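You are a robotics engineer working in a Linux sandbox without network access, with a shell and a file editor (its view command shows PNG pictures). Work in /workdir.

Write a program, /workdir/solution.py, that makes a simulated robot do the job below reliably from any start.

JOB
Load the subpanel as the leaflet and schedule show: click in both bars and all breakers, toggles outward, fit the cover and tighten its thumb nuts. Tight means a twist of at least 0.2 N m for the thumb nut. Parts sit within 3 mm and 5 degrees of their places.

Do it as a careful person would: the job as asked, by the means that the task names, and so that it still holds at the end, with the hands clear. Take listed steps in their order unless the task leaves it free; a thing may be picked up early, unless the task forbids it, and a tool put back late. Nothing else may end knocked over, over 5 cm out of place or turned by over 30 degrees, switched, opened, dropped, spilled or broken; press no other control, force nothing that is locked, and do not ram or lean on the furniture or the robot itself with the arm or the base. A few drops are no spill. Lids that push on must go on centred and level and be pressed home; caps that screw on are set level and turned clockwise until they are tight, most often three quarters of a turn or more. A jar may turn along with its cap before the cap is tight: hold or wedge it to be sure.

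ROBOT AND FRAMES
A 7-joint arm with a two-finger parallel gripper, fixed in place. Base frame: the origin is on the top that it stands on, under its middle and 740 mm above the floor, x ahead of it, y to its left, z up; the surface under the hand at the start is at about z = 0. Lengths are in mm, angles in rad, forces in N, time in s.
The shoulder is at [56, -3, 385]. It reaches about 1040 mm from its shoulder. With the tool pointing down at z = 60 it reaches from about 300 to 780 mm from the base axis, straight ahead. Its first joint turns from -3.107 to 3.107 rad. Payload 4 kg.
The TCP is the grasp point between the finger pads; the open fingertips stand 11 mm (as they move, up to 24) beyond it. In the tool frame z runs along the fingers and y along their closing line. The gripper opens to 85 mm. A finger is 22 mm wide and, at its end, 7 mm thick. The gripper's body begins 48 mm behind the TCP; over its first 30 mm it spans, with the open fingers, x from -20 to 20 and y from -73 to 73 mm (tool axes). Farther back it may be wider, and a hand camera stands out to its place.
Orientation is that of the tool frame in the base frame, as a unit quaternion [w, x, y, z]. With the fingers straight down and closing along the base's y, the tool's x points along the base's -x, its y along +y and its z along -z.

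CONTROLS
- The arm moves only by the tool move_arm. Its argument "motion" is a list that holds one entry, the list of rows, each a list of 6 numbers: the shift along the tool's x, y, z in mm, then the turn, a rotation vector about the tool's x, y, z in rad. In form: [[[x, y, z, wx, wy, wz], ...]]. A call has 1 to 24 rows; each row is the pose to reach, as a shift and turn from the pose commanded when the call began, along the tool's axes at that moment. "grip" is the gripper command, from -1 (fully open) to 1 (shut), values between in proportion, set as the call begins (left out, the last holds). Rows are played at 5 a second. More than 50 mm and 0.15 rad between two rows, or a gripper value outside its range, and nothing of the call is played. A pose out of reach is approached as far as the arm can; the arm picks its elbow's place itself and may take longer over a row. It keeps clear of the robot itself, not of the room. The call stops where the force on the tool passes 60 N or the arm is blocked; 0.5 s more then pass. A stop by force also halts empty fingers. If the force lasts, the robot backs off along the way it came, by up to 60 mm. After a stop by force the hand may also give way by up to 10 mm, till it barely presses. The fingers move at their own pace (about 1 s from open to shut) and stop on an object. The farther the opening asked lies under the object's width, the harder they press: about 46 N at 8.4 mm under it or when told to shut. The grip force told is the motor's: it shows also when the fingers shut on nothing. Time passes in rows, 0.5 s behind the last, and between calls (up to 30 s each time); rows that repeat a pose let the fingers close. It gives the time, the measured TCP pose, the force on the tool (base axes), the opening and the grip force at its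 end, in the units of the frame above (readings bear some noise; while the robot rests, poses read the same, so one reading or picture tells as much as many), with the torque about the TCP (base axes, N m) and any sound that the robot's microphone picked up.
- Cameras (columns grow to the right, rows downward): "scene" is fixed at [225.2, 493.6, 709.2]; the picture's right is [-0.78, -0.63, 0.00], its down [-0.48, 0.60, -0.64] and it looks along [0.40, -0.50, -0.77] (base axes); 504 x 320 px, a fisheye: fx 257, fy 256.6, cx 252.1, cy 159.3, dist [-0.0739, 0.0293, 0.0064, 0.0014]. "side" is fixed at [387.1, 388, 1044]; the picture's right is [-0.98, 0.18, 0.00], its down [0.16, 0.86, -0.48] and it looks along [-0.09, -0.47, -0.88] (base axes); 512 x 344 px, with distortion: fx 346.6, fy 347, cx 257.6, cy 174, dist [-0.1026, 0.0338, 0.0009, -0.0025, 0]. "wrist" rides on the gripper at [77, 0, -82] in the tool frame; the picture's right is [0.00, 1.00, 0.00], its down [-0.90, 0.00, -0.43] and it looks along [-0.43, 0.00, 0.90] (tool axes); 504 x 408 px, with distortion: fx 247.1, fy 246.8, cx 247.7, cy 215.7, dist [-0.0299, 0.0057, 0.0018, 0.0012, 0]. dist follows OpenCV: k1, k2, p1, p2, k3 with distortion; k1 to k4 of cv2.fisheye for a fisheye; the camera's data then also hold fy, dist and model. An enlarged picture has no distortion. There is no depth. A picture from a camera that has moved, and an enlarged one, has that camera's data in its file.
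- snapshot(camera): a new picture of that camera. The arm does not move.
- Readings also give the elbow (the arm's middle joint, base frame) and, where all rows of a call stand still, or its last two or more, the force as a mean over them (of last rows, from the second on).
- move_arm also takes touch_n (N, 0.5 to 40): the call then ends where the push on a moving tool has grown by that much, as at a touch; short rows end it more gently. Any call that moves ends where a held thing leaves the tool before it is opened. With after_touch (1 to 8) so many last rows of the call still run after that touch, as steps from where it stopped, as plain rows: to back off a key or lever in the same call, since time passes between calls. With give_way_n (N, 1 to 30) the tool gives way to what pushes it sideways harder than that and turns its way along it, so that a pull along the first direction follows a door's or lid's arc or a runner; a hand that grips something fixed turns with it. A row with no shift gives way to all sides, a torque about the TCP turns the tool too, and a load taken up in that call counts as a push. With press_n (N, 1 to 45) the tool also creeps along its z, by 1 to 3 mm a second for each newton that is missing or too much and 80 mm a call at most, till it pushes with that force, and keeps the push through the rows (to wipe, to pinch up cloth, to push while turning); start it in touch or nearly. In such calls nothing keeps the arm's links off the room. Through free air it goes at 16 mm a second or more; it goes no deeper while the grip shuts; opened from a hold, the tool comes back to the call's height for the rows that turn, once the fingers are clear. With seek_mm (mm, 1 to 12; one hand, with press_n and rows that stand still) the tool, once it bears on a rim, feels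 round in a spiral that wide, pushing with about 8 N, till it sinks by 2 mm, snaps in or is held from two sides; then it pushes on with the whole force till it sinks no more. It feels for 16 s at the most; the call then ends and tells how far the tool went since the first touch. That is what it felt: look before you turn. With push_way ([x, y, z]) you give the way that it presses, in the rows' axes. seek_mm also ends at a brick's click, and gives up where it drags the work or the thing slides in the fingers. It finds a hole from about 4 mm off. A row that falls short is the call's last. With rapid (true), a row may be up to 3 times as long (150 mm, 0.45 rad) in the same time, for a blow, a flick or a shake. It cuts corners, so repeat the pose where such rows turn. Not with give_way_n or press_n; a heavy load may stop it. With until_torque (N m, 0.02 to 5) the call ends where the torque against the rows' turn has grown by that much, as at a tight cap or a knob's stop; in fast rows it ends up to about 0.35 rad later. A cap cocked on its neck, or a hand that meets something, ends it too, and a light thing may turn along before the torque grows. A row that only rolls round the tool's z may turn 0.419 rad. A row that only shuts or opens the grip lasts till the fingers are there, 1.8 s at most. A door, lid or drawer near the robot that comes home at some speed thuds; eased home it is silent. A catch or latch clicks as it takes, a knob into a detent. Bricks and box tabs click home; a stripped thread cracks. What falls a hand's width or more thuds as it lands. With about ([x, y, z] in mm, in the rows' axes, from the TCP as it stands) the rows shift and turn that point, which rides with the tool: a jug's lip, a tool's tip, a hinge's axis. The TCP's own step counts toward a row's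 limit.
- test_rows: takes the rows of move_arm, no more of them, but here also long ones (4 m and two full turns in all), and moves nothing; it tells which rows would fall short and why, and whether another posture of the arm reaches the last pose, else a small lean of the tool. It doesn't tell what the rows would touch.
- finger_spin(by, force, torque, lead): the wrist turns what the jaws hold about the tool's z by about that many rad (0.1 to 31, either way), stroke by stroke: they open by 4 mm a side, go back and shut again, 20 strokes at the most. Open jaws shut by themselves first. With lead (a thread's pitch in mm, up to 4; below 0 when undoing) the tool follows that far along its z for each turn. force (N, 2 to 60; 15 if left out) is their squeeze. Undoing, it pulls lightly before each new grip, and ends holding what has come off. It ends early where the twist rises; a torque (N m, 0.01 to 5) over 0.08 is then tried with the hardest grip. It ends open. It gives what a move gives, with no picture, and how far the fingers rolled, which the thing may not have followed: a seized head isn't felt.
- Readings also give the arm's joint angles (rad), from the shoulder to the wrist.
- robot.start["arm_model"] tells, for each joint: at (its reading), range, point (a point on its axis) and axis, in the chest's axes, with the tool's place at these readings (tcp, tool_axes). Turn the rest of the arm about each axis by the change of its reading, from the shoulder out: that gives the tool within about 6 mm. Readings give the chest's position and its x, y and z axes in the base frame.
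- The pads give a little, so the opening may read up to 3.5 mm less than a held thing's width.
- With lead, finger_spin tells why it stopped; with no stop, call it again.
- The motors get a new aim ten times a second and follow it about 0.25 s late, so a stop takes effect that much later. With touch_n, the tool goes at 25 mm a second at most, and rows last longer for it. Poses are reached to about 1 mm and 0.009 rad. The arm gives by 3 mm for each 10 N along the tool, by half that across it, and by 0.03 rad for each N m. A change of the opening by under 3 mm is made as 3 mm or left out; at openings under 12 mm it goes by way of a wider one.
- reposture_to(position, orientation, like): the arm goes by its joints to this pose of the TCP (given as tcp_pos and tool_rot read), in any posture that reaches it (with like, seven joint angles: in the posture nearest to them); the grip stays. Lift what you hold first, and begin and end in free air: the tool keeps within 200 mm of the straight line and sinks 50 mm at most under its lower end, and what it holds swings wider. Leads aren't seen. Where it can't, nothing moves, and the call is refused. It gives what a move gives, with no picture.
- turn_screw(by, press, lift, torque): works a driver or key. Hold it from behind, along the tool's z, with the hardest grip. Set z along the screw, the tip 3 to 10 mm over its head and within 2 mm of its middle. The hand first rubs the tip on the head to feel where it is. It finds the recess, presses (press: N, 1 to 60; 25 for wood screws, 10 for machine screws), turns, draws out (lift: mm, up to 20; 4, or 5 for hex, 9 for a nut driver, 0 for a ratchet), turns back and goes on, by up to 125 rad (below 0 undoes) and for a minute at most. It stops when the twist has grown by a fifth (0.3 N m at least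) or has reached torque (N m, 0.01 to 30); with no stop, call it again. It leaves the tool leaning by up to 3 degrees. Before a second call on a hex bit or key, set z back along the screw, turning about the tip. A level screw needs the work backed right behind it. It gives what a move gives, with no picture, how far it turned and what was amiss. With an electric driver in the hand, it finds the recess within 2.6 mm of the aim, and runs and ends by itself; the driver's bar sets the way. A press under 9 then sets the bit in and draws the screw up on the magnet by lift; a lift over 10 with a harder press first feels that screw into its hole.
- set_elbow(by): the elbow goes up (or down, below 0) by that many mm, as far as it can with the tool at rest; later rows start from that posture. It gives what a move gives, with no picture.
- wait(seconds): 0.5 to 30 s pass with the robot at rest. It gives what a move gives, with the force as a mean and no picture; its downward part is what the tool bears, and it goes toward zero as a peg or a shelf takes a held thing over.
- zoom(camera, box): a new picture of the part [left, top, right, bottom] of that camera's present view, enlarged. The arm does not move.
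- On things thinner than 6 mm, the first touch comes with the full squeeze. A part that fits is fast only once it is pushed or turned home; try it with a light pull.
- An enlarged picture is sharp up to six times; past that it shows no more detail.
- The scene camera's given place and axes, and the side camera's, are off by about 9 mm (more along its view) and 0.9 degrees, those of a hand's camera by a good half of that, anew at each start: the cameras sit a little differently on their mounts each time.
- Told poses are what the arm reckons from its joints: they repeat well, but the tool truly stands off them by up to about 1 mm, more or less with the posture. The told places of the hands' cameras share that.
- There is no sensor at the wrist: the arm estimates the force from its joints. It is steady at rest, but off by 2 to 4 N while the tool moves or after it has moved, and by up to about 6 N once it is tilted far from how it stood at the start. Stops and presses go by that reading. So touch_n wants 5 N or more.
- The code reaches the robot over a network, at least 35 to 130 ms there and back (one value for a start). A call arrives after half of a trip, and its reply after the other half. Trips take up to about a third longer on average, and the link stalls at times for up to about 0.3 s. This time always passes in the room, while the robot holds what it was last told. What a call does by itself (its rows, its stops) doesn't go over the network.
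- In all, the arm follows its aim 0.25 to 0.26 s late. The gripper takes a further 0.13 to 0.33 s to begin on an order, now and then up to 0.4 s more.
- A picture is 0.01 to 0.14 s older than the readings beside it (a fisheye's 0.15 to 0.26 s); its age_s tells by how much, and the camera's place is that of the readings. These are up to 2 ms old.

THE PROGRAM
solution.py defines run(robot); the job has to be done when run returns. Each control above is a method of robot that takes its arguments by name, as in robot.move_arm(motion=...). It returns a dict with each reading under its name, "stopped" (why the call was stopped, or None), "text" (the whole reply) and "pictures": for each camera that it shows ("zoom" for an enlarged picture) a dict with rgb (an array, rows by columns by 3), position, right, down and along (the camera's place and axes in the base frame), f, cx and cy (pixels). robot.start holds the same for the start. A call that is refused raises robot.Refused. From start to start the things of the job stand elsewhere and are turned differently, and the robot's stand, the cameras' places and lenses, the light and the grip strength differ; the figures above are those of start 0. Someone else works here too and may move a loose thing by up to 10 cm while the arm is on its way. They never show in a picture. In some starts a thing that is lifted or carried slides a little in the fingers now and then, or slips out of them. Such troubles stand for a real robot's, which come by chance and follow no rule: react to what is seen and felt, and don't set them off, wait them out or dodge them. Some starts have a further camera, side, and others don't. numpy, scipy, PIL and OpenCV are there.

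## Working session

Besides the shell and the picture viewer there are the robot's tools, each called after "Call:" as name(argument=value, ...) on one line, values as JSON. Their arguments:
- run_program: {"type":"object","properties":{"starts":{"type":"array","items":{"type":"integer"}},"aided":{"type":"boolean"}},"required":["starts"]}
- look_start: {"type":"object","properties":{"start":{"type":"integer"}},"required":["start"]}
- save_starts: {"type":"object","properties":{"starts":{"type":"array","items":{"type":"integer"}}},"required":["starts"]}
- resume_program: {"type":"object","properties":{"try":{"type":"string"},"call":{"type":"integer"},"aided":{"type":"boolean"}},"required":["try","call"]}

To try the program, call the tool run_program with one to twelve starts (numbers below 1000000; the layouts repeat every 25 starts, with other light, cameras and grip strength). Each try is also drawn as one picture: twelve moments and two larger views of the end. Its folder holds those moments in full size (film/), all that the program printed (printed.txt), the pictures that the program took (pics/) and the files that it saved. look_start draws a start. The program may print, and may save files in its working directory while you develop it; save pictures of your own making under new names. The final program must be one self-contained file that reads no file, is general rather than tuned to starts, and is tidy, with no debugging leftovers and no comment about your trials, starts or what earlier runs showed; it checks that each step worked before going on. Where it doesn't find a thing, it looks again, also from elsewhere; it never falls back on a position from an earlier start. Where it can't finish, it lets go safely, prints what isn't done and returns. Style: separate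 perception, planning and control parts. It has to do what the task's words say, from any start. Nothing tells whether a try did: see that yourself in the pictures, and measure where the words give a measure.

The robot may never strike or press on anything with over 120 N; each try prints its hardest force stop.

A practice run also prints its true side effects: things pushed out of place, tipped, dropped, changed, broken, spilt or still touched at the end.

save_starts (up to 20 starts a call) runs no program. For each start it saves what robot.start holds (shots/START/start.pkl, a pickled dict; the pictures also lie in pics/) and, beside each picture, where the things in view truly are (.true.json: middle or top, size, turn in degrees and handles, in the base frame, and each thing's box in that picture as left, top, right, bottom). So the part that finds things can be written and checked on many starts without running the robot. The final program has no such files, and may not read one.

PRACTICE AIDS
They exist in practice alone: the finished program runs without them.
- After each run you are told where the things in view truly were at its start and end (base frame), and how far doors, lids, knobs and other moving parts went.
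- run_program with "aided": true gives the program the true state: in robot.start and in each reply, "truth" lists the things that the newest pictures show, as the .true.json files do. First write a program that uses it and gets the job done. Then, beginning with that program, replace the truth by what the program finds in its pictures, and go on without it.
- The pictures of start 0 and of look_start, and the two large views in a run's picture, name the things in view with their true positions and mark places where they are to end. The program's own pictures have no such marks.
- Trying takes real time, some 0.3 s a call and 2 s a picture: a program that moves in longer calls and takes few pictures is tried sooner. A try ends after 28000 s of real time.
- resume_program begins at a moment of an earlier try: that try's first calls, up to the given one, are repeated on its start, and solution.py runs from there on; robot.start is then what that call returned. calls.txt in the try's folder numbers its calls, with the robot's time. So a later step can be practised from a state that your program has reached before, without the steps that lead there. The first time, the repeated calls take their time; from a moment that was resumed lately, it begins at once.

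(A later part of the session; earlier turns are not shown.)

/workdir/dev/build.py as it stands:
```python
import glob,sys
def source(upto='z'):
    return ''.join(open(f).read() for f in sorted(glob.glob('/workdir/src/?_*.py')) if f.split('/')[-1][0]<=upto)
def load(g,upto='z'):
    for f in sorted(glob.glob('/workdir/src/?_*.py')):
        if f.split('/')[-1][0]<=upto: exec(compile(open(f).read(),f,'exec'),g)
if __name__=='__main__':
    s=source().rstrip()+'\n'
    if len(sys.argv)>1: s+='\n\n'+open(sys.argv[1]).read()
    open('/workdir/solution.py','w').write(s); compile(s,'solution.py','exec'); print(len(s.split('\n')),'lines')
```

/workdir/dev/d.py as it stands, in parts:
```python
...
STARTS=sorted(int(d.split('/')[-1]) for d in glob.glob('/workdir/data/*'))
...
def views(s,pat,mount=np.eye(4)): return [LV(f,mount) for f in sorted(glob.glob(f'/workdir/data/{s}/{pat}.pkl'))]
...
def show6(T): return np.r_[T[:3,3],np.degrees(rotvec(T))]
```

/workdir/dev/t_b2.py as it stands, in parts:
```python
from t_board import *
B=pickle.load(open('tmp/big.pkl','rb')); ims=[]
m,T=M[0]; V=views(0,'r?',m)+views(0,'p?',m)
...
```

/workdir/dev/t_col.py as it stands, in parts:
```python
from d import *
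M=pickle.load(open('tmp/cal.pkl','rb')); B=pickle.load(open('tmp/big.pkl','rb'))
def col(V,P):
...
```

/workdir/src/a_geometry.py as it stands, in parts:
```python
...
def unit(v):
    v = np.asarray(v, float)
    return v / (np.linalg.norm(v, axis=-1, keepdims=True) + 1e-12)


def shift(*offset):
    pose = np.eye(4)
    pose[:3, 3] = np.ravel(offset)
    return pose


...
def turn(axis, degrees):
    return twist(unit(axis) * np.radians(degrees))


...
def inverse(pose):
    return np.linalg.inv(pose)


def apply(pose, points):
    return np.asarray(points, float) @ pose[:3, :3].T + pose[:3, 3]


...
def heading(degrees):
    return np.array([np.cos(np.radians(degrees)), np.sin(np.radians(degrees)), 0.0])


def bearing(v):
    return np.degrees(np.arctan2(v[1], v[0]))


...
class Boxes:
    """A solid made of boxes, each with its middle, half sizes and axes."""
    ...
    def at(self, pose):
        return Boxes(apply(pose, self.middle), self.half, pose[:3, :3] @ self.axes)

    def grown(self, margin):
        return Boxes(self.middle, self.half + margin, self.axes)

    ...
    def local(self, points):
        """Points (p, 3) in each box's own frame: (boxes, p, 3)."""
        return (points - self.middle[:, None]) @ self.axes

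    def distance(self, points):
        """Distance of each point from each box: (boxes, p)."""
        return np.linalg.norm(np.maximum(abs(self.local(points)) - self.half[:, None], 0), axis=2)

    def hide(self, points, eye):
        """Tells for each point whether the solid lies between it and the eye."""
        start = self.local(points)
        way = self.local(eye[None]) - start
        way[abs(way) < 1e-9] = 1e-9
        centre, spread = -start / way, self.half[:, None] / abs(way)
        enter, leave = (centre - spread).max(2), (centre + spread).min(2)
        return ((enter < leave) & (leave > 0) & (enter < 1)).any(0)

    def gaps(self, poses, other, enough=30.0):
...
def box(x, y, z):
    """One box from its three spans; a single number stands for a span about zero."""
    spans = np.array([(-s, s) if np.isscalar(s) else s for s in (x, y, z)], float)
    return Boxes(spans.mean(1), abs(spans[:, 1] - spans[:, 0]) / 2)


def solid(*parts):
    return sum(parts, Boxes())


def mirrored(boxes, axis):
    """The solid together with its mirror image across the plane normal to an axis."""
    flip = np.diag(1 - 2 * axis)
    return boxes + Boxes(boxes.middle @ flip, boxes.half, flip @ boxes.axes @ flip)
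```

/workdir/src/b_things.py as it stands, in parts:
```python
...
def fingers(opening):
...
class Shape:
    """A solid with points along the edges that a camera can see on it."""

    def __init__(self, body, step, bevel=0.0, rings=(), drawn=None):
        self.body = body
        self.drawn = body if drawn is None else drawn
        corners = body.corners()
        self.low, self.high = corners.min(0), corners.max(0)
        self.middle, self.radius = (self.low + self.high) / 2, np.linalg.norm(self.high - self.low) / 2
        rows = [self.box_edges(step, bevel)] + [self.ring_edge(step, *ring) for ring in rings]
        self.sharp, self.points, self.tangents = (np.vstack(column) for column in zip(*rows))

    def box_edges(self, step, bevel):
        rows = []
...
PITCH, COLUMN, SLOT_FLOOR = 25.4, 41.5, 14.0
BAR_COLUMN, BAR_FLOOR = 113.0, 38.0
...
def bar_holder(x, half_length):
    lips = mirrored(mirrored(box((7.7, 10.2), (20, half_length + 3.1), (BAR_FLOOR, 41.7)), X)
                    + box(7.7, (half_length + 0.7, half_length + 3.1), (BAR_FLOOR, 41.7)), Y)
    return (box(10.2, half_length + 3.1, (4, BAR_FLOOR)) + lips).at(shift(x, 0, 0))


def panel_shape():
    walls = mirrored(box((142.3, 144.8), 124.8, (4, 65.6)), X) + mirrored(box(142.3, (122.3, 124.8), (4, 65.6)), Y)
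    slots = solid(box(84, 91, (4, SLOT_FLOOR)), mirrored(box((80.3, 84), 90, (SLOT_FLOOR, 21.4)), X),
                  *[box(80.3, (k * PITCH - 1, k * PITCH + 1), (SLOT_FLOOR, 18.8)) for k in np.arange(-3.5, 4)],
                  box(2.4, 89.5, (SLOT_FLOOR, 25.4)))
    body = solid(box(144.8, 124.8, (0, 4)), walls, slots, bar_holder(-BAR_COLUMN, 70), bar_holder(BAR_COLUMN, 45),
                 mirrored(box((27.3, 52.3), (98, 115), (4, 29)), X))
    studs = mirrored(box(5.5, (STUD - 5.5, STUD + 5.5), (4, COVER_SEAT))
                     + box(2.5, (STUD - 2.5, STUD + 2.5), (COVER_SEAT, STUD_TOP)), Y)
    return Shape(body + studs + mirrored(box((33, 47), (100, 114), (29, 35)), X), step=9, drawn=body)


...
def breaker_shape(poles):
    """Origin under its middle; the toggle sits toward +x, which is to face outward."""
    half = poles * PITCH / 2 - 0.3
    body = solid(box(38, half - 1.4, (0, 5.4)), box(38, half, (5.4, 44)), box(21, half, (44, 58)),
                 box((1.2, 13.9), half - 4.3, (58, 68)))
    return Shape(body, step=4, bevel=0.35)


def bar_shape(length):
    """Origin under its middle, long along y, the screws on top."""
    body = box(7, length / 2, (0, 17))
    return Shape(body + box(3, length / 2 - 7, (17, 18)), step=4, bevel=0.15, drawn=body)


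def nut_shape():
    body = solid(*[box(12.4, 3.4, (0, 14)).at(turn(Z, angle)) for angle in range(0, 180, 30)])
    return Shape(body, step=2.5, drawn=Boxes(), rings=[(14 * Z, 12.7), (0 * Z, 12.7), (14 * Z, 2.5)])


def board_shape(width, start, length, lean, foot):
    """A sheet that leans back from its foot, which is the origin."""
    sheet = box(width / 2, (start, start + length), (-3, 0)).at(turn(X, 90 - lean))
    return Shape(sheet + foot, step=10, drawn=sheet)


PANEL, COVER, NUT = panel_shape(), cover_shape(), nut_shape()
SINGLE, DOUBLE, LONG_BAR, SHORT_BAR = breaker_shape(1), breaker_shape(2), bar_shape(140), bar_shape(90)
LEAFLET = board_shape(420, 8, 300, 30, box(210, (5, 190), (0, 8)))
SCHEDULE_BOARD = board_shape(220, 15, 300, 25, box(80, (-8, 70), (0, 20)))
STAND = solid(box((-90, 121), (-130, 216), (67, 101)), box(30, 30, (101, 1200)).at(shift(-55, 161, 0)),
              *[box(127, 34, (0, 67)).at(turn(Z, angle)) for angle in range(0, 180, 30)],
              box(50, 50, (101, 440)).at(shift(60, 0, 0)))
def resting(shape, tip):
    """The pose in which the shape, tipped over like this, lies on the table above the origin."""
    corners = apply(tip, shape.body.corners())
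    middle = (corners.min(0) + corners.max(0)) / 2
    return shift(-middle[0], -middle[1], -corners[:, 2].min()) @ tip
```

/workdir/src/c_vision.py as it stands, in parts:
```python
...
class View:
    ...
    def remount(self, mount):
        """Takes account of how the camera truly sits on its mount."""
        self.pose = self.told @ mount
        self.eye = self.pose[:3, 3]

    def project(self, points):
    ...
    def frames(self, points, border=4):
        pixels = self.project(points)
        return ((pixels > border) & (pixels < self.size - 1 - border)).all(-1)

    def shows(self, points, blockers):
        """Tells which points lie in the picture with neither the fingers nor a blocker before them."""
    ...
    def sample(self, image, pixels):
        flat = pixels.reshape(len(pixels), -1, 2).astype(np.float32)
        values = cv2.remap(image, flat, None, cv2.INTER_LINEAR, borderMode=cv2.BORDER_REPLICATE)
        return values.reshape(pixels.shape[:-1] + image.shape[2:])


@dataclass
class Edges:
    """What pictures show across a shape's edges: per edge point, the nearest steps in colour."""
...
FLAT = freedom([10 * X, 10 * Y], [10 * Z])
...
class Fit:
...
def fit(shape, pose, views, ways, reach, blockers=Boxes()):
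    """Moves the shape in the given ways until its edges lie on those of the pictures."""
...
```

View /workdir/tmp/m.png

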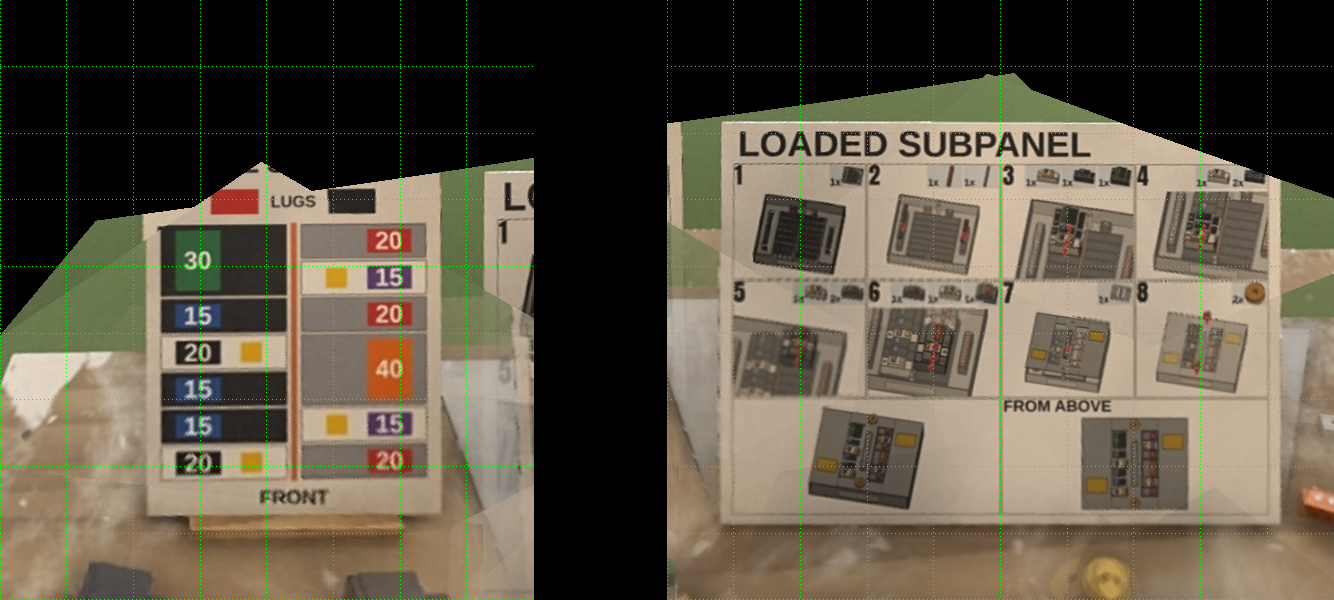

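```bash
cd /workdir && python - <<'E'
import re
p='src/b_things.py'; s=open(p).read()
s=s.replace('''    """A solid with points along the edges that a camera can see on it."""

    def __init__(self, body, step, bevel=0.0, rings=(), drawn=None):
        self.body = body
''','''    """A solid with points along the edges that a camera can see on it. `warm` is the part of
    it that is copper or yellow; the rest is some shade of grey."""

    def __init__(self, body, step, bevel=0.0, rings=(), drawn=None, warm=Boxes()):
        self.body, self.warm = body, warm
''')
s=s.replace('''                  *[box(80.3, (k * PITCH - 1, k * PITCH + 1), (SLOT_FLOOR, 18.8)) for k in np.arange(-3.5, 4)],
                  box(2.4, 89.5, (SLOT_FLOOR, 25.4)))
''','''                  *[box(80.3, (k * PITCH - 1, k * PITCH + 1), (SLOT_FLOOR, 18.8)) for k in np.arange(-3.5, 4)])
    bus = box(2.4, 89.5, (SLOT_FLOOR, 25.4))
''')
s=s.replace("walls, slots, bar_holder(-BAR_COLUMN, 70), bar_holder(BAR_COLUMN, 45),\n                 mirrored(","walls, slots, bus, bar_holder(-BAR_COLUMN, 70),\n                 bar_holder(BAR_COLUMN, 45), mirrored(")
s=s.replace("step=9, drawn=body)","step=9, drawn=body, warm=bus)")
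s=s.replace('''def bar_shape(length):''','''def bar_shape(length, copper):''')
s=s.replace("step=4, bevel=0.15, drawn=body)","step=4, bevel=0.15, drawn=body,\n                 warm=body if copper else Boxes())")
s=s.replace("rings=[(14 * Z, 12.7), (0 * Z, 12.7), (14 * Z, 2.5)])","rings=[(14 * Z, 12.7), (0 * Z, 12.7), (14 * Z, 2.5)], warm=body)")
s=s.replace('''def board_shape(width, start, length, lean, foot):
    """A sheet that leans back from its foot, which is the origin."""
    sheet = box(width / 2, (start, start + length), (-3, 0)).at(turn(X, 90 - lean))
    return Shape(sheet + foot, step=10, drawn=sheet)
''','''def board_shape(width, span, lean, foot, printed):
    """A sheet that leans back from its foot, which is the origin, with printed fields."""
    sheet = box(width / 2, span, (-3, 0)).at(turn(X, 90 - lean))
    fields = solid(*[box(across, up, (0, 0.3)) for across, up in printed]).at(turn(X, 90 - lean))
    return Shape(sheet + foot, step=10, drawn=sheet + fields)
''')
s=s.replace('''SINGLE, DOUBLE, LONG_BAR, SHORT_BAR = breaker_shape(1), breaker_shape(2), bar_shape(140), bar_shape(90)
LEAFLET = board_shape(420, 8, 300, 30, box(210, (5, 190), (0, 8)))
SCHEDULE_BOARD = board_shape(220, 15, 300, 25, box(80, (-8, 70), (0, 20)))
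''','''SINGLE, DOUBLE = breaker_shape(1), breaker_shape(2)
LONG_BAR, SHORT_BAR = bar_shape(140, copper=False), bar_shape(90, copper=True)
LEAFLET = board_shape(420, (8, 308), 30, box(210, (5, 190), (0, 8)), [(200, (102, 189))])
SCHEDULE_BOARD = board_shape(220, (15, 315), 25, box(80, (-8, 70), (0, 20)),
                             [((-99, -5), (66, 121)), ((-99, -5), (150, 231)),
                              ((5, 99), (39, 66)), ((5, 99), (94, 176))])
''')
open(p,'w').write(s)
E
cat > src/d_search.py <<'E'
# ======================================================================================
# Perception: searching the table for things
# ======================================================================================

def shade(rgb):
    """Lightness, warmth (red over blue) and greenness of colours, each on a log scale."""
    return np.log(np.asarray(rgb, np.float32) + 8) @ np.float32([[1 / 3, 1, -0.5], [1 / 3, 0, 1], [1 / 3, -1, -0.5]])


def table_shade(views):
    """The shade of the wooden top, which makes up the warmer part of the ground round the robot."""
    ground = np.array([radius * heading(angle) for radius in range(200, 600, 20) for angle in range(-90, 90, 3)])
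    shades = np.vstack([shade(view.colours(ground[view.shows(ground, Boxes())])) for view in views])
    return np.median(shades[shades[:, 1] > np.percentile(shades[:, 1], 45)], axis=0)


class PlanMap:
    """The edges and tints that several pictures agree on, as seen from straight above, level by level."""
    WAYS = 12
    GREY, NOT_GREY, WARM, NOT_WARM = range(WAYS, WAYS + 4)

    def __init__(self, views, table, low, high, cell, blockers=Boxes()):
        self.views, self.table, self.blockers = views, table, blockers
        self.low, self.cell = np.array(low[:2], float), cell
        self.size = ((np.array(high[:2]) - self.low) / cell).astype(int) // 4 * 4
        self.levels = {}

    def layer(self, view, height):
        """One picture laid flat at this height: edge directions (as doubled angles), warmth and weight."""
        columns, rows = ((np.arange(n // 4) * 4 + 1.5) * self.cell + start for n, start in zip(self.size, self.low))
        points = np.stack(np.meshgrid(columns, rows, height), -1)[:, :, 0]
        steepness = unit(view.eye - points)[..., 2]
        usable = view.frames(points, 6) & (steepness > 0.55)
        if not usable.any():
            return 0.0
        usable[usable] = ~(view.fingers.grown(3) + self.blockers).hide(points[usable], view.eye)
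        weight = cv2.erode((usable * steepness ** 4).astype(np.float32), np.ones((2, 2)))
        pixels, weight = (cv2.resize(a.astype(np.float32), self.size) for a in (view.project(points), weight))
        per_cell = self.cell * view.focal[0] / (view.eye[2] - height)
        flat = view.sample(cv2.GaussianBlur(view.tone, (0, 0), 0.4 * per_cell), pixels)
        dx, dy = cv2.Sobel(flat, -1, 1, 0, scale=1 / 8), cv2.Sobel(flat, -1, 0, 1, scale=1 / 8)
        xx, yy, xy = (cv2.transform(a * b, np.ones((1, 3))) for a, b in ((dx, dx), (dy, dy), (dx, dy)))
        energy = xx + yy + 0.45 ** 2
        warmth = 2 * np.log(flat[..., 0] / flat[..., 2]) - self.table[1]
        return np.stack([(xx - yy) / energy, 2 * xy / energy, warmth, np.ones_like(xx)]) * weight

    def level(self, height):
        """Votes (up to 100) in each cell for an edge facing each of the ways, and for the tints."""
        if height not in self.levels:
            total = np.zeros((4, *self.size[::-1]), np.float32)
            for view in self.views:
                total += self.layer(view, height)
            cos, sin, warmth, sure = total / (total[3] + 0.03)
            doubled = 2 * np.pi * np.arange(self.WAYS) / self.WAYS
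            edges = [np.maximum(cos * np.cos(a) + sin * np.sin(a), -0.2) for a in doubled]
            grey, warm = (np.clip(10 * sign * warmth - 1.4, -1, 1) * sure for sign in (-1, 1))
            self.levels[height] = [(100 * image).astype(np.int16) for image in edges + [grey, -grey, warm, -warm]]
        return self.levels[height]

    def match(self, shape, rest, count):
        """The most likely poses of a shape that rests like this."""
        points, facing, tint = plan_marks(shape, rest)
        levels = [self.level(int(round(z / 8) * 8)) for z in points[:, 2]]
        radius = np.linalg.norm(points[:, :2], axis=1).max()
        pad = int(radius / self.cell) + 2
        padded = {id(level): [np.pad(image, pad) for image in level] for level in {id(l): l for l in levels}.values()}
        width, depth = self.size
        best, best_yaw = np.zeros((depth, width), np.int16), np.zeros((depth, width), np.float32)
        for yaw in np.linspace(0, 360, int(2 * np.pi * radius / (1.5 * self.cell)), endpoint=False):
            cells = np.rint(apply(turn(Z, yaw), points)[:, :2] / self.cell).astype(int) + pad
            ways = np.rint((facing + np.radians(yaw)) / np.pi * self.WAYS).astype(int) % self.WAYS
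            votes = np.zeros_like(best)
            for level, channel, (u, v) in zip(levels, np.where(tint, tint, ways), cells):
                votes += padded[id(level)][channel][v:v + depth, u:u + width]
            best_yaw[votes > best] = yaw
            np.maximum(best, votes, out=best)
        found = []
        for _ in range(count):
            v, u = np.unravel_index(best.argmax(), best.shape)
            if best[v, u] < 15 * len(points):
                break
            pose = shift(*(self.low + self.cell * np.array([u, v])), 0) @ turn(Z, best_yaw[v, u]) @ rest
            found.append(Fit(pose, best[v, u] / 100 / len(points)))
            cv2.circle(best, (int(u), int(v)), int(max(0.3 * radius, 12) / self.cell), 0, -1)
        return found


def plan_marks(shape, rest):
    """What a resting shape shows from above: points, with the way that the edge there faces or
    else the tint to be found there. Points just round the shape are to show the table."""
    def some(rows, count):
        return rows[np.linspace(0, len(rows) - 1, count * bool(len(rows))).astype(int)]

    points, tangents = apply(rest, shape.points), shape.tangents @ rest[:3, :3].T
    upper = (abs(tangents[:, 2]) < 0.1) & (points[:, 2] > 1)
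    for side in range(0, 360, 90):
        eye = apply(inverse(rest), 5000 * Z + 100 * heading(side))
        upper &= ~shape.body.grown(-0.15).hide(shape.sharp + 0.5 * rest[2, :3], eye)
    marks = [some(np.column_stack([points, np.arctan2(tangents[:, 0], -tangents[:, 1]), 0 * upper])[upper], 64)]

    body, margin = shape.body.at(rest), 2 + 0.03 * shape.radius
    spots = np.random.default_rng(0).uniform(-1, 1, (3000, 3)) * (shape.radius + 4 * margin) * (X + Y)
    tops = spots + body.top(spots)[:, None] * Z
    around = np.array([body.top(spots + margin * k * heading(a)) > 0 for k in (1, 3) for a in range(0, 360, 45)])
    warm = (shape.warm.at(rest).distance(tops) < 1.5).any(0)
    inner = around[:8].all(0) & (tops[:, 2] > 0)
    beside = around[8:].any(0) & ~around[:8].any(0) & (tops[:, 2] == 0)
    outside = PlanMap.NOT_GREY if (inner & ~warm).any() else PlanMap.NOT_WARM
    for chosen, tint in ((inner & ~warm, PlanMap.GREY), (inner & warm, PlanMap.WARM), (beside, outside)):
        marks.append(some(np.column_stack([tops, 0 * warm, tint + 0 * warm])[chosen], 20))
    marks = np.vstack(marks)
    return marks[:, :3], marks[:, 3], marks[:, 4].astype(int)


def best_views(views, shape, pose, blockers, count=3):
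    """The pictures that show most of a thing, and most sharply."""
    probes = apply(pose, shape.points[::len(shape.points) // 24 + 1]) + 0.5 * Z
    middle = probes.mean(0)
    worth = np.array([view.shows(probes, blockers).mean() ** 2 * view.focal[0] / np.linalg.norm(view.eye - middle)
                      for view in views])
    return [views[i] for i in np.argsort(-worth)[:count] if worth[i] > 0.15 * worth.max()]
E
python - <<'E'
p='/workdir/src/a_geometry.py'; s=open(p).read()
s=s.replace('''    def hide(self, points, eye):
        """Tells for each point whether the solid lies between it and the eye."""
        start = self.local(points)
        way = self.local(eye[None]) - start
        way[abs(way) < 1e-9] = 1e-9
        centre, spread = -start / way, self.half[:, None] / abs(way)
        enter, leave = (centre - spread).max(2), (centre + spread).min(2)
        return ((enter < leave) & (leave > 0) & (enter < 1)).any(0)
''','''    def pierced(self, starts, ends):
        """How far along each line it last leaves the solid, as a share of the line; 0 if it misses."""
        start = self.local(starts)
        way = self.local(ends) - start
        way[abs(way) < 1e-9] = 1e-9
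        centre, spread = -start / way, self.half[:, None] / abs(way)
        enter, leave = (centre - spread).max(2), (centre + spread).min(2)
        return np.where((enter < leave) & (enter < 1), leave, 0).max(0, initial=0)

    def hide(self, points, eye):
        """Tells for each point whether the solid lies between it and the eye."""
        return self.pierced(points, eye[None]) > 0

    def top(self, points):
        """How high the solid reaches above each point."""
        return 2000 * self.pierced(points, points + 2000 * Z)
''')
open(p,'w').write(s)
p='/workdir/src/c_vision.py'; s=open(p).read()
s=s.replace('''        return values.reshape(pixels.shape[:-1] + image.shape[2:])
''','''        return values.reshape(pixels.shape[:-1] + image.shape[2:])

    def colours(self, points):
        return self.sample(self.rgb, self.project(points)) if len(points) else np.zeros((0, 3))
''')
open(p,'w').write(s)
E
cat > dev/t_big.py <<'E'
from d import *
M=pickle.load(open('tmp/cal.pkl','rb')); I=np.eye(4); B={}
for s in STARTS:
    m,T=M[s]; V=views(s,'r?'); t0=time.time(); tab=table_shade(V)
    pm=PlanMap(V,tab,(-450,-850),(950,950),5.); c=pm.match(PANEL,I,3); t1=time.time()-t0
    out=f"{s} {tab} {t1:.1f}s panel {[round(float(f.score),2) for f in c]} {show6(inverse(T)@c[0].pose)[[0,1,5]].round()}"
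    B[s]={}
    for v in V: v.remount(m)
    t0=time.time(); known=STAND+box(145,125,(0,66)).at(T)
    for n,S,r in(('cover',COVER,10),('leaf',LEAFLET,30),('sched',SCHEDULE_BOARD,30)):
        pm=PlanMap(V,tab,(-450,-850),(950,950),5.,known)
        c=pm.match(S,I,5); F=[fit(S,f.pose,best_views(V,S,f.pose,known),FLAT,r,known) for f in c]; i=int(np.argmax([f.score+g.score for f,g in zip(F,c)])); B[s][n]=F[i].pose
        out+=f" | {n} #{i} {c[i].score:.2f} {[round(float(f.score+g.score),2) for f,g in zip(F,c)][:3]} {show6(inverse(T)@F[i].pose)[[0,1,5]].round()}"
        known=known+S.body.at(F[i].pose)
    print(out.replace('np.float64',''),round(time.time()-t0,1))
pickle.dump(B,open('tmp/big.pkl','wb'))
E
python dev/t_big.py
```

```text
0 [4.79 0.44 0.03] 0.9s panel [0.52, 0.44, 0.2] [ -3.  26. 179.] | cover #0 0.67 [1.46, 0.5, 0.77] [359. -75. 153.] | leaf #0 0.49 [1.17, 0.91, 0.66] [ -2. 205.  -1.] | sched #1 0.46 [0.74, 1.26, 0.67] [-359.  273.   -1.] 3.8
1 [4.91 0.23 0.01] 0.8s panel [0.54, 0.33, 0.3] [  -6.    1. -179.] | cover #0 0.67 [1.43, 0.76, 0.51] [363. -92. 155.] | leaf #0 0.52 [1.16, 0.67, 0.87] [  6. 244.   1.] | sched #0 0.69 [1.42, 1.4, 1.15] [-607. -257.  -89.] 3.7
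2 [4.86 0.34 0.03] 0.8s panel [0.52, 0.31, 0.31] [   2.    7. -177.] | cover #0 0.62 [1.19, 0.55, 0.67] [345. -53.   0.] | leaf #2 0.46 [0.8, 0.78, 0.96] [-38. 212.  -2.] | sched #4 0.44 [0.7, 0.66, 0.6] [-498. -581.  -90.] 3.6
3 [4.85 0.37 0.03] 0.8s panel [0.52, 0.37, 0.34] [  -4.    8. -179.] | cover #0 0.59 [1.26, 0.49, 0.48] [310. -27.   2.] | leaf #0 0.51 [1.14, 0.9, 0.82] [-13. 236.   1.] | sched #0 0.79 [1.08, 0.95, 0.97] [-622. -224.  -89.] 4.0
4 [5.14 0.23 0.02] 0.9s panel [0.53, 0.29, 0.28] [  -2.    1. -180.] | cover #0 0.63 [1.32, 0.78, 0.47] [ 351.  -18. -179.] | leaf #0 0.41 [0.96, 0.79, 0.58] [ -1. 218.  -0.] | sched #1 0.52 [0.82, 0.84, 0.77] [-435. -594.  -92.] 3.9
5 [5.03 0.26 0.02] 0.8s panel [0.48, 0.35, 0.34] [ -9.  -1. 180.] | cover #0 0.65 [1.39, 0.77, 0.45] [ 343. -103.    1.] | leaf #0 0.64 [1.2, 1.13, 0.92] [-622. -171.  -90.] | sched #1 0.45 [0.59, 0.69, 0.6] [-592. -298.  -90.] 3.7
6 [4.94 0.32 0.05] 0.8s panel [0.49, 0.34, 0.32] [  -5.   25. -180.] | cover #0 0.62 [1.37, 0.5, 0.54] [325. -34.  -3.] | leaf #1 0.53 [0.8, 1.11, 0.8] [ -7. 244.   0.] | sched #3 0.47 [0.72, 0.73, 0.59] [ 300. -200.  -98.] 3.6
7 [5.09 0.39 0.03] 0.7s panel [0.39, 0.28, 0.2] [  0.  36. 180.] | cover #0 0.69 [1.43, 0.57, 0.7] [350. -51.  -1.] | leaf #0 0.55 [1.12, 0.79, 0.57] [-10. 219.  -1.] | sched #1 0.49 [0.64, 0.7, 0.63] [-607. -203.  -93.] 3.4
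8 [4.74 0.29 0.02] 0.7s panel [0.51, 0.35, 0.35] [  -5.    4. -180.] | cover #0 0.69 [1.39, 0.54, 0.49] [335. -55.  -2.] | leaf #0 0.63 [1.21, 0.74, 1.17] [-622. -133.  -90.] | sched #1 0.45 [0.56, 0.67, 0.45] [ -90. -287.   89.] 3.4
11 [4.92 0.39 0.05] 0.7s panel [0.52, 0.35, 0.32] [  -7.    5. -178.] | cover #0 0.68 [1.27, 0.69, 0.44] [355. -89. -11.] | leaf #0 0.52 [1.13, 0.66, 0.67] [ 12. 188.   0.] | sched #2 0.51 [1.02, 0.93, 1.15] [622.  83.  90.] 3.5
13 [4.9  0.21 0.01] 0.7s panel [0.45, 0.25, 0.24] [ 1. -0. -0.] | cover #0 0.61 [1.34, 0.59, 0.77] [356. -41.   9.] | leaf #0 0.46 [1.1, 0.85, 0.51] [  0. 218.   0.] | sched #1 0.48 [0.75, 0.79, 0.66] [-432. -537.  -92.] 3.3
15 [4.67 0.34 0.03] 0.8s panel [0.49, 0.37, 0.29] [ -1.  13. 180.] | cover #0 0.62 [1.38, 0.77, 0.7] [353. -20.   9.] | leaf #0 0.45 [1.01, 0.67, 0.73] [ -5. 235.  -3.] | sched #0 0.47 [0.67, 0.66, 0.53] [-613. -195.  -92.] 3.9
18 [5.15 0.19 0.01] 0.8s panel [0.44, 0.28, 0.24] [  -5.    6. -180.] | cover #0 0.64 [1.28, 0.69, 0.72] [330. -26. -10.] | leaf #0 0.43 [0.99, 0.75, 0.6] [ -0. 218.   0.] | sched #1 0.52 [0.78, 0.84, 0.76] [-419. -532.  -92.] 3.6
20 [4.86 0.36 0.01] 0.7s panel [0.46, 0.33, 0.31] [   2.    1. -180.] | cover #0 0.62 [1.16, 0.67, 0.59] [ 346.   -9. -166.] | leaf #0 0.49 [0.96, 0.62, 0.68] [ -1. 241.  -2.] | sched #1 0.49 [0.64, 0.65, 0.64] [-597.  -83.  -93.] 3.3
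22 [4.82 0.46 0.02] 0.7s panel [0.46, 0.3, 0.26] [   1.    3. -180.] | cover #0 0.68 [1.42, 0.68, 0.49] [352. -29.   4.] | leaf #0 0.52 [1.11, 0.77, 0.72] [  3. 237.  -2.] | sched #1 0.41 [0.95, 0.98, 0.53] [-491. -552.  -92.] 3.3
```

```bash
cd /workdir && python - <<'E'
p='/workdir/src/d_search.py'; s=open(p).read()
s=s.replace('''    def match(self, shape, rest, count):
        """The most likely poses of a shape that rests like this."""''','''    def match(self, shape, rest, count, yaws=(-180, 180)):
        """The most likely poses of a shape that rests like this, turned within this range."""''')
s=s.replace("for yaw in np.linspace(0, 360, int(2 * np.pi * radius / (1.5 * self.cell)), endpoint=False):","for yaw in np.arange(*yaws, np.degrees(1.5 * self.cell / radius)):")
s=s.replace('''    def some(rows, count):
        return rows[np.linspace(0, len(rows) - 1, count * bool(len(rows))).astype(int)]
''','''    def some(rows, count):
        return np.resize(dice.permutation(rows), (count * bool(len(rows)), 5))

    dice = np.random.default_rng(0)''')
s=s.replace("spots = np.random.default_rng(0).uniform","spots = dice.uniform").replace("[upper], 64)]","[upper], 96)]").replace("[chosen], 20))","[chosen], 32))")
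open(p,'w').write(s)
E
cat > dev/t_big.py <<'E'
from d import *
M=pickle.load(open('tmp/cal.pkl','rb')); I=np.eye(4); B={}
for s in STARTS:
    m,T=M[s]; V=views(s,'r?'); t0=time.time(); tab=table_shade(V)
    pm=PlanMap(V,tab,(-450,-850),(950,950),5.); c=pm.match(PANEL,I,3); t1=time.time()-t0
    out=f"{s} {t1:.1f}s panel {[round(float(f.score),2) for f in c]} {show6(inverse(T)@c[0].pose)[[0,1,5]].round()}"
    B[s]={}
    for v in V: v.remount(m)
    t0=time.time(); known=STAND+box(145,125,(0,66)).at(T); y=bearing(T[:3,0])
    for n,S,r in(('cover',COVER,10),('leaf',LEAFLET,30),('sched',SCHEDULE_BOARD,30)):
        pm=PlanMap(V,tab,(-450,-850),(950,950),5.,known)
        c=pm.match(S,I,5,(-180,180) if n=='cover' else (y-20,y+20)); F=[fit(S,f.pose,best_views(V,S,f.pose,known),FLAT,r,known) for f in c]; i=int(np.argmax([f.score+g.score for f,g in zip(F,c)])); B[s][n]=F[i].pose
        if n!='cover': out+=f" | {n} #{i} {c[i].score:.2f} {[round(float(f.score+g.score),2) for f,g in zip(F,c)][:5]} {show6(inverse(T)@F[i].pose)[[0,1,5]].round()}"
        known=known+S.body.at(F[i].pose)
    print(out.replace('np.float64',''),round(time.time()-t0,1))
pickle.dump(B,open('tmp/big.pkl','wb'))
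E
python dev/t_big.py
```

```text
0 0.9s panel [0.49, 0.33, 0.28] [  -4.    4. -180.] | leaf #0 0.49 [1.17, 0.88, 0.64, 0.81, 0.72] [ -3. 204.  -1.] | sched #0 0.46 [1.26, 0.64, 0.77, 0.62, 0.58] [-359.  273.   -1.] 3.5
1 0.8s panel [0.47, 0.29, 0.27] [-6. -4. -1.] | leaf #0 0.51 [1.15, 0.85, 0.76, 0.63, 0.59] [  6. 244.   1.] | sched #3 0.34 [0.62, 0.57, 0.53, 1.01, 0.47] [-338.  275.    2.] 3.5
2 0.8s panel [0.42, 0.29, 0.27] [ 2. -8.  1.] | leaf #0 0.41 [0.91, 0.66, 0.39, 0.44, 0.39] [-38. 212.  -2.] | sched #2 0.33 [0.57, 0.44, 0.92, 0.47, 0.46] [-398.  275.    1.] 3.4
3 0.8s panel [0.43, 0.3, 0.26] [  1.   3. 180.] | leaf #0 0.52 [1.15, 0.83, 0.72, 0.41, 0.63] [-13. 236.   1.] | sched #0 0.39 [1.06, 0.53, 0.52, 0.55, 0.52] [-430.  259.   -5.] 3.5
4 0.9s panel [0.5, 0.31, 0.23] [-2.  1. -2.] | leaf #0 0.41 [0.97, 0.62, 0.47, 0.54, 0.71] [ -1. 218.  -0.] | sched #0 0.42 [0.62, 0.46, 0.6, 0.55, 0.47] [ -27. -142.   15.] 3.7
5 0.9s panel [0.43, 0.28, 0.27] [ -4.  -1. 178.] | leaf #0 0.51 [1.11, 0.82, 0.72, 0.56, 0.46] [ -1. 219.  -0.] | sched #0 0.40 [1.07, 0.59, 0.47, 0.62, 0.44] [-402.  269.   -8.] 3.6
6 0.8s panel [0.44, 0.29, 0.24] [-5.  5.  0.] | leaf #0 0.50 [1.07, 0.72, 0.64, 0.61, 0.53] [ -7. 244.   0.] | sched #0 0.38 [0.98, 0.57, 0.49, 0.52, 0.56] [-362.  290.   -1.] 3.5
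7 0.8s panel [0.34, 0.22, 0.18] [-0. 11.  2.] | leaf #0 0.52 [1.09, 0.8, 0.65, 0.49, 0.44] [-10. 219.  -1.] | sched #0 0.43 [0.62, 0.59, 0.54, 0.57, 0.55] [ -56. -137.    0.] 3.3
8 0.8s panel [0.48, 0.29, 0.28] [  0.   4. 178.] | leaf #0 0.51 [1.14, 0.84, 0.73, 0.75, 0.49] [ -1. 219.  -0.] | sched #1 0.36 [0.54, 1.03, 0.52, 0.58, 0.53] [-378.  270.    1.] 3.4
11 0.8s panel [0.5, 0.33, 0.23] [ -3.   8. 179.] | leaf #0 0.48 [1.09, 0.66, 0.84, 0.8, 0.73] [ 12. 188.   0.] | sched #0 0.42 [1.08, 0.51, 0.49, 0.57, 0.8] [-369.  218.   -3.] 3.4
13 0.8s panel [0.47, 0.26, 0.23] [-4. -0. -2.] | leaf #0 0.41 [1.04, 0.8, 0.74, 0.45, 0.66] [  0. 218.   0.] | sched #0 0.38 [0.64, 0.49, 0.51, 0.52, 0.47] [ -32. -145.    9.] 3.6
15 0.9s panel [0.47, 0.32, 0.29] [  3.   9. 179.] | leaf #0 0.42 [0.99, 0.5, 0.72, 0.64, 0.5] [ -6. 235.  -3.] | sched #0 0.47 [0.84, 0.63, 0.62, 0.5, 0.47] [ -62. -157.    1.] 3.7
18 0.9s panel [0.43, 0.25, 0.24] [  0.   6. 178.] | leaf #0 0.39 [0.95, 0.63, 0.5, 0.73, 0.56] [ -0. 218.   0.] | sched #0 0.42 [0.67, 0.57, 0.52, 0.49, 0.51] [ -28. -137.   10.] 3.8
20 0.9s panel [0.44, 0.26, 0.26] [ 1. -4.  0.] | leaf #0 0.45 [0.92, 0.73, 0.65, 0.47, 0.43] [ -1. 240.  -2.] | sched #1 0.34 [0.54, 0.95, 0.5, 0.53, 0.46] [-357.  300.   -1.] 3.7
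22 0.8s panel [0.42, 0.27, 0.24] [ 1. -2.  0.] | leaf #0 0.47 [1.06, 0.75, 0.7, 0.73, 0.43] [  3. 237.  -2.] | sched #1 0.38 [0.55, 1.02, 0.55, 0.47, 0.47] [-374.  265.   10.] 3.7
```

```bash
cd /workdir && cat > dev/t_small.py <<'E'
from d import *
M=pickle.load(open('tmp/cal.pkl','rb')); I=np.eye(4); B=pickle.load(open('tmp/big.pkl','rb')); OUT={}
for s in (list(map(int,sys.argv[1:])) or STARTS):
    m,T=M[s]; V=views(s,'r?',m); t0=time.time(); tab=table_shade(V)
    known=STAND+box(145,125,(0,66)).at(T)+LEAFLET.body.at(B[s]['leaf'])+(SCHEDULE_BOARD.body.at(B[s]['sched']) if (inverse(T)@B[s]['sched'])[1,3]>0 else Boxes())+box(145,125,(0,18)).at(B[s]['cover'])
    pm=PlanMap(V,tab,(-350,-700),(850,900),3.,known); C=[]
    for n,S,tips,cnt in(('S',SINGLE,[I,turn(X,90),turn(X,-90)],20),('D',DOUBLE,[I,turn(X,90),turn(X,-90)],12),('L',LONG_BAR,[I,turn(Y,90)],8),('G',SHORT_BAR,[I,turn(Y,90)],4),('N',NUT,[I],6)):
        for k,tip in enumerate(tips):
            C+=[(n+str(k),S,f) for f in pm.match(S,resting(S,tip),cnt)]
    t1=time.time()-t0; R=[]
    for n,S,f in C:
        if abs(apply(inverse(T),f.pose[:3,3])[0])>620: continue
        g=fit(S,f.pose,best_views(V,S,f.pose,known),FLAT,5,known); R.append((g.score,f.score,n,S,g))
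    print(s,'t',round(t1,1),round(time.time()-t0,1),len(C))
    tr=[t for t in truth_things(s) if 'breaker' in t['name'] or 'bar' in t['name']]
    used=set(); out=[]; OUT[s]=[]
    for t in tr:
        near=[(i,r) for i,r in enumerate(R) if np.linalg.norm(apply(r[4].pose,r[3].middle)[:2]-t['centre'][:2])<45]; used|={i for i,_ in near}
        want={'neu':'L','dry':'D','ran':'D'}.get(t['name'][:3],'G' if 'bar' in t['name'] else 'S')
        good=lambda r:r[2][0]==want and (r[2][1]!='0')==(t['tilt']>45) and np.linalg.norm(apply(r[4].pose,r[3].middle)[:2]-t['centre'][:2])<5
        a=max([r[0]+r[1] for _,r in near if good(r)],default=0); b=max([(r[0]+r[1],r[2]) for _,r in near if not good(r)],default=(0,''))
        out.append(f"{t['name'][:2]}{want}{t['tilt']//90}:{a:.2f}"+(f"(!{b[1]} {b[0]:.2f})" if b[0]>a-.08 else ''))
        OUT[s]+=[(t['name'],r[2],r[0],r[4].pose) for _,r in near if good(r)]
    print('  ',*out)
    print('   false',' '.join(f'{r[2]}:{r[1]+r[0]:.2f}@{apply(inverse(T),r[4].pose[:3,3])[:2].round()}' for r in sorted([r for i,r in enumerate(R) if i not in used],key=lambda r:-r[0]-r[1])[:6]))
pickle.dump(OUT,open('tmp/small.pkl','wb'))
E
python dev/t_small.py
```

```text
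0 t 4.2 6.2 126
   neL1:0.00(! 0.00) grG0:0.93(!G1 1.16) drD1:1.08 fiS1:1.23 grS0:0.00(! 0.00) fiS1:1.30 fiS1:1.16 grS1:1.45 twS1:1.31 arS1:1.38 twS1:1.40 raD1:1.32 arS1:1.40 twS1:1.36
   false N0:1.61@[ 70. 165.] N0:1.53@[439. 140.] G1:1.15@[-473. -993.] L1:1.09@[194. 292.] G0:1.06@[-458. -975.] L1:1.05@[194. 317.]
1 t 4.2 6.5 126
   neL1:1.70 grG1:1.50 drD1:1.05 fiS1:1.11 grS1:1.49 fiS1:1.15 fiS1:1.14 grS1:1.35 twS1:1.29 arS1:1.48 twS1:1.28 raD1:1.12 arS1:1.50 twS1:1.26
   false N0:1.56@[286. 281.] N0:1.44@[382. 152.] L0:1.13@[ 43. 255.] L0:1.11@[ 77. 256.] L0:1.11@[105. 256.] L1:1.08@[ 86. 198.]
2 t 4.2 6.3 126
   neL1:1.46 grG1:1.44 drD0:0.98 fiS0:0.98 grS1:1.21 fiS1:0.91 fiS1:1.09 grS1:1.19 twS1:1.06 arS1:1.25 twS1:1.06 raD1:0.97 arS1:1.13 twS1:0.96
   false N0:1.68@[131. 168.] N0:1.19@[280. 241.] L1:0.87@[291. 159.] L1:0.86@[166. 329.] L0:0.82@[296. 151.] G0:0.81@[-359.  268.]
3 t 4.1 6.2 126
   neL1:1.70 grG1:1.40 drD1:0.00(! 0.00) fiS1:1.11 grS1:1.32 fiS1:1.11 fiS1:1.06 grS0:1.28 twS1:1.18 arS1:1.30 twS1:1.34 raD0:0.93 arS1:1.19 twS1:1.33
   false N0:1.50@[-49. 172.] N0:1.46@[367. 203.] L0:1.09@[ 59. 248.] L1:0.99@[ 11. 195.] L1:0.91@[179. 325.] L0:0.87@[ 12. 187.]
4 t 4.0 6.0 126
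   neL1:1.58 grG1:1.36 drD1:0.00(!D0 0.70) fiS1:1.09 grS1:1.28 fiS1:1.01 fiS1:0.98 grS1:1.35 twS1:1.28 arS1:1.21 twS1:1.26 raD1:0.00(!D0 0.70) arS1:1.22 twS1:1.21
   false N0:1.43@[252. 324.] L0:1.31@[-299.  430.] N0:1.13@[394. 361.] L1:1.11@[285. 142.] G1:1.03@[-326.  261.] G0:1.03@[-331.  251.]
5 t 4.1 6.1 126
   neL1:1.64 grG1:1.47 drD0:1.22 fiS1:1.09 grS1:1.27 fiS1:1.16 fiS1:0.98 grS1:1.31 twS1:1.12 arS1:1.25(!D2 1.17) twS1:1.08 raD1:1.05 arS1:1.26 twS1:1.22
   false N0:1.56@[404. 280.] N0:1.41@[396. 139.] L1:1.01@[341. 140.] D1:0.78@[229. 351.] S1:0.75@[345.  32.] S2:0.67@[224. 421.]
6 t 4.0 6.1 126
   neL1:1.33 grG1:1.16 drD1:0.90 fiS1:1.00 grS1:1.24 fiS1:1.11 fiS1:0.99 grS1:1.11 twS1:0.90 arS1:1.09 twS1:1.03 raD1:1.04 arS0:1.24 twS1:1.08
   false N0:1.29@[378. 186.] N0:1.26@[390. 249.] L0:1.09@[ -43. -128.] L0:0.87@[216. 361.] L1:0.87@[208. 360.] L0:0.86@[206. 313.]
7 t 4.1 6.3 126
   neL1:1.26 grG1:1.42 drD1:1.04 fiS1:1.15 grS0:1.09 fiS1:1.14 fiS1:1.12 grS1:1.16 twS1:1.02 arS1:1.13 twS1:1.09 raD1:0.00(!D0 0.67) arS0:1.06 twS1:1.09
   false N0:1.46@[362. 144.] N0:1.18@[483. 140.] L0:1.15@[ 55. 230.] L0:1.13@[ 80. 229.] L0:1.11@[121. 229.] L1:1.04@[-344.  300.]
8 t 4.3 6.2 126
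   neL1:1.60 grG1:1.42 drD1:1.07 fiS0:1.00 grS1:1.31 fiS1:1.05 fiS1:1.07 grS1:1.36 twS1:1.08 arS1:1.38 twS1:1.13 raD1:1.07 arS1:1.40 twS1:1.30
   false N0:1.57@[321. 369.] N0:1.56@[288. 128.] L0:1.12@[ -54. -120.] L0:1.10@[ -27. -121.] L0:0.99@[-618. -215.] L0:0.98@[-618. -184.]
11 t 4.1 6.2 126
   neL1:1.45 grG1:0.96(!G0 0.90) drD0:1.12 fiS1:1.00 grS1:1.36 fiS1:1.11 fiS1:1.07 grS1:1.09 twS1:1.15 arS0:1.19 twS1:1.23 raD1:1.13 arS1:1.44 twS1:1.23
   false N0:1.26@[417. 207.] N0:1.22@[482. 116.] L1:0.94@[213. 277.] L0:0.92@[224. 256.] L1:0.92@[213. 265.] L0:0.89@[223. 277.]
13 t 4.3 6.3 126
   neL0:1.82 grG1:1.50 drD1:1.16 fiS1:1.22 grS1:1.42 fiS1:1.14 fiS1:1.22 grS1:1.31 twS1:1.34 arS1:1.39 twS1:1.25 raD1:1.07 arS1:1.23 twS0:1.15
   false N0:1.56@[107. 180.] N0:1.54@[263. 222.] L0:1.16@[255. 159.] L0:1.11@[349. 134.] G0:1.08@[-348.  260.] G0:1.03@[-392.  263.]
15 t 4.4 6.5 126
   neL1:1.41 grG1:1.46 drD1:0.99 fiS0:1.07 grS1:1.36 fiS1:0.00(!S2 0.68) fiS0:0.92 grS1:1.31 twS1:1.07 arS1:1.34 twS1:1.06 raD0:1.05 arS1:1.31 twS1:1.13
   false N0:1.52@[182. 170.] N0:1.47@[ 71. 194.] G1:0.98@[-313.  286.] G0:0.95@[-315.  292.] G1:0.94@[-337.  301.] L1:0.91@[312. 351.]
18 t 4.4 6.5 126
   neL1:1.66 grG1:1.35 drD1:1.17 fiS0:1.05 grS1:1.17 fiS1:0.95 fiS1:0.97 grS1:1.26 twS1:1.09 arS1:1.11 twS1:1.14 raD1:0.00(!S0 0.61) arS1:1.17 twS1:1.19
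   false N0:1.46@[319. 256.] N0:1.46@[384. 188.] L1:1.02@[133. 163.] S1:0.97@[460.  87.] G0:0.97@[-320.  264.] S2:0.97@[460.  87.]
20 t 4.4 6.5 126
   neL0:1.42 grG1:1.21(!G0 1.15) drD1:0.92 fiS1:1.11 grS1:1.15 fiS1:0.87 fiS1:1.03 grS1:1.18 twS1:1.16 arS1:1.30 twS1:1.04 raD0:0.84 arS1:1.37 twS1:0.99
   false N0:1.52@[270. 371.] N0:1.28@[293. 200.] G0:0.91@[-323.  292.] D1:0.87@[327. 120.] L0:0.83@[240. 185.] L0:0.82@[129. 185.]
22 t 4.2 6.4 126
   neL0:1.51 grG1:1.26 drD1:1.21 fiS1:1.27 grS1:0.00(!S1 1.13) fiS0:0.98 fiS1:0.99 grS1:1.33 twS1:1.24 arS1:1.24 twS0:0.96 raD1:0.97 arS1:1.32 twS1:1.03
   false N0:1.45@[384. 209.] N0:1.27@[-148.  186.] L0:1.25@[144.  70.] L1:1.20@[151.   8.] L0:1.16@[144.  40.] L0:1.15@[144.  -0.]
```

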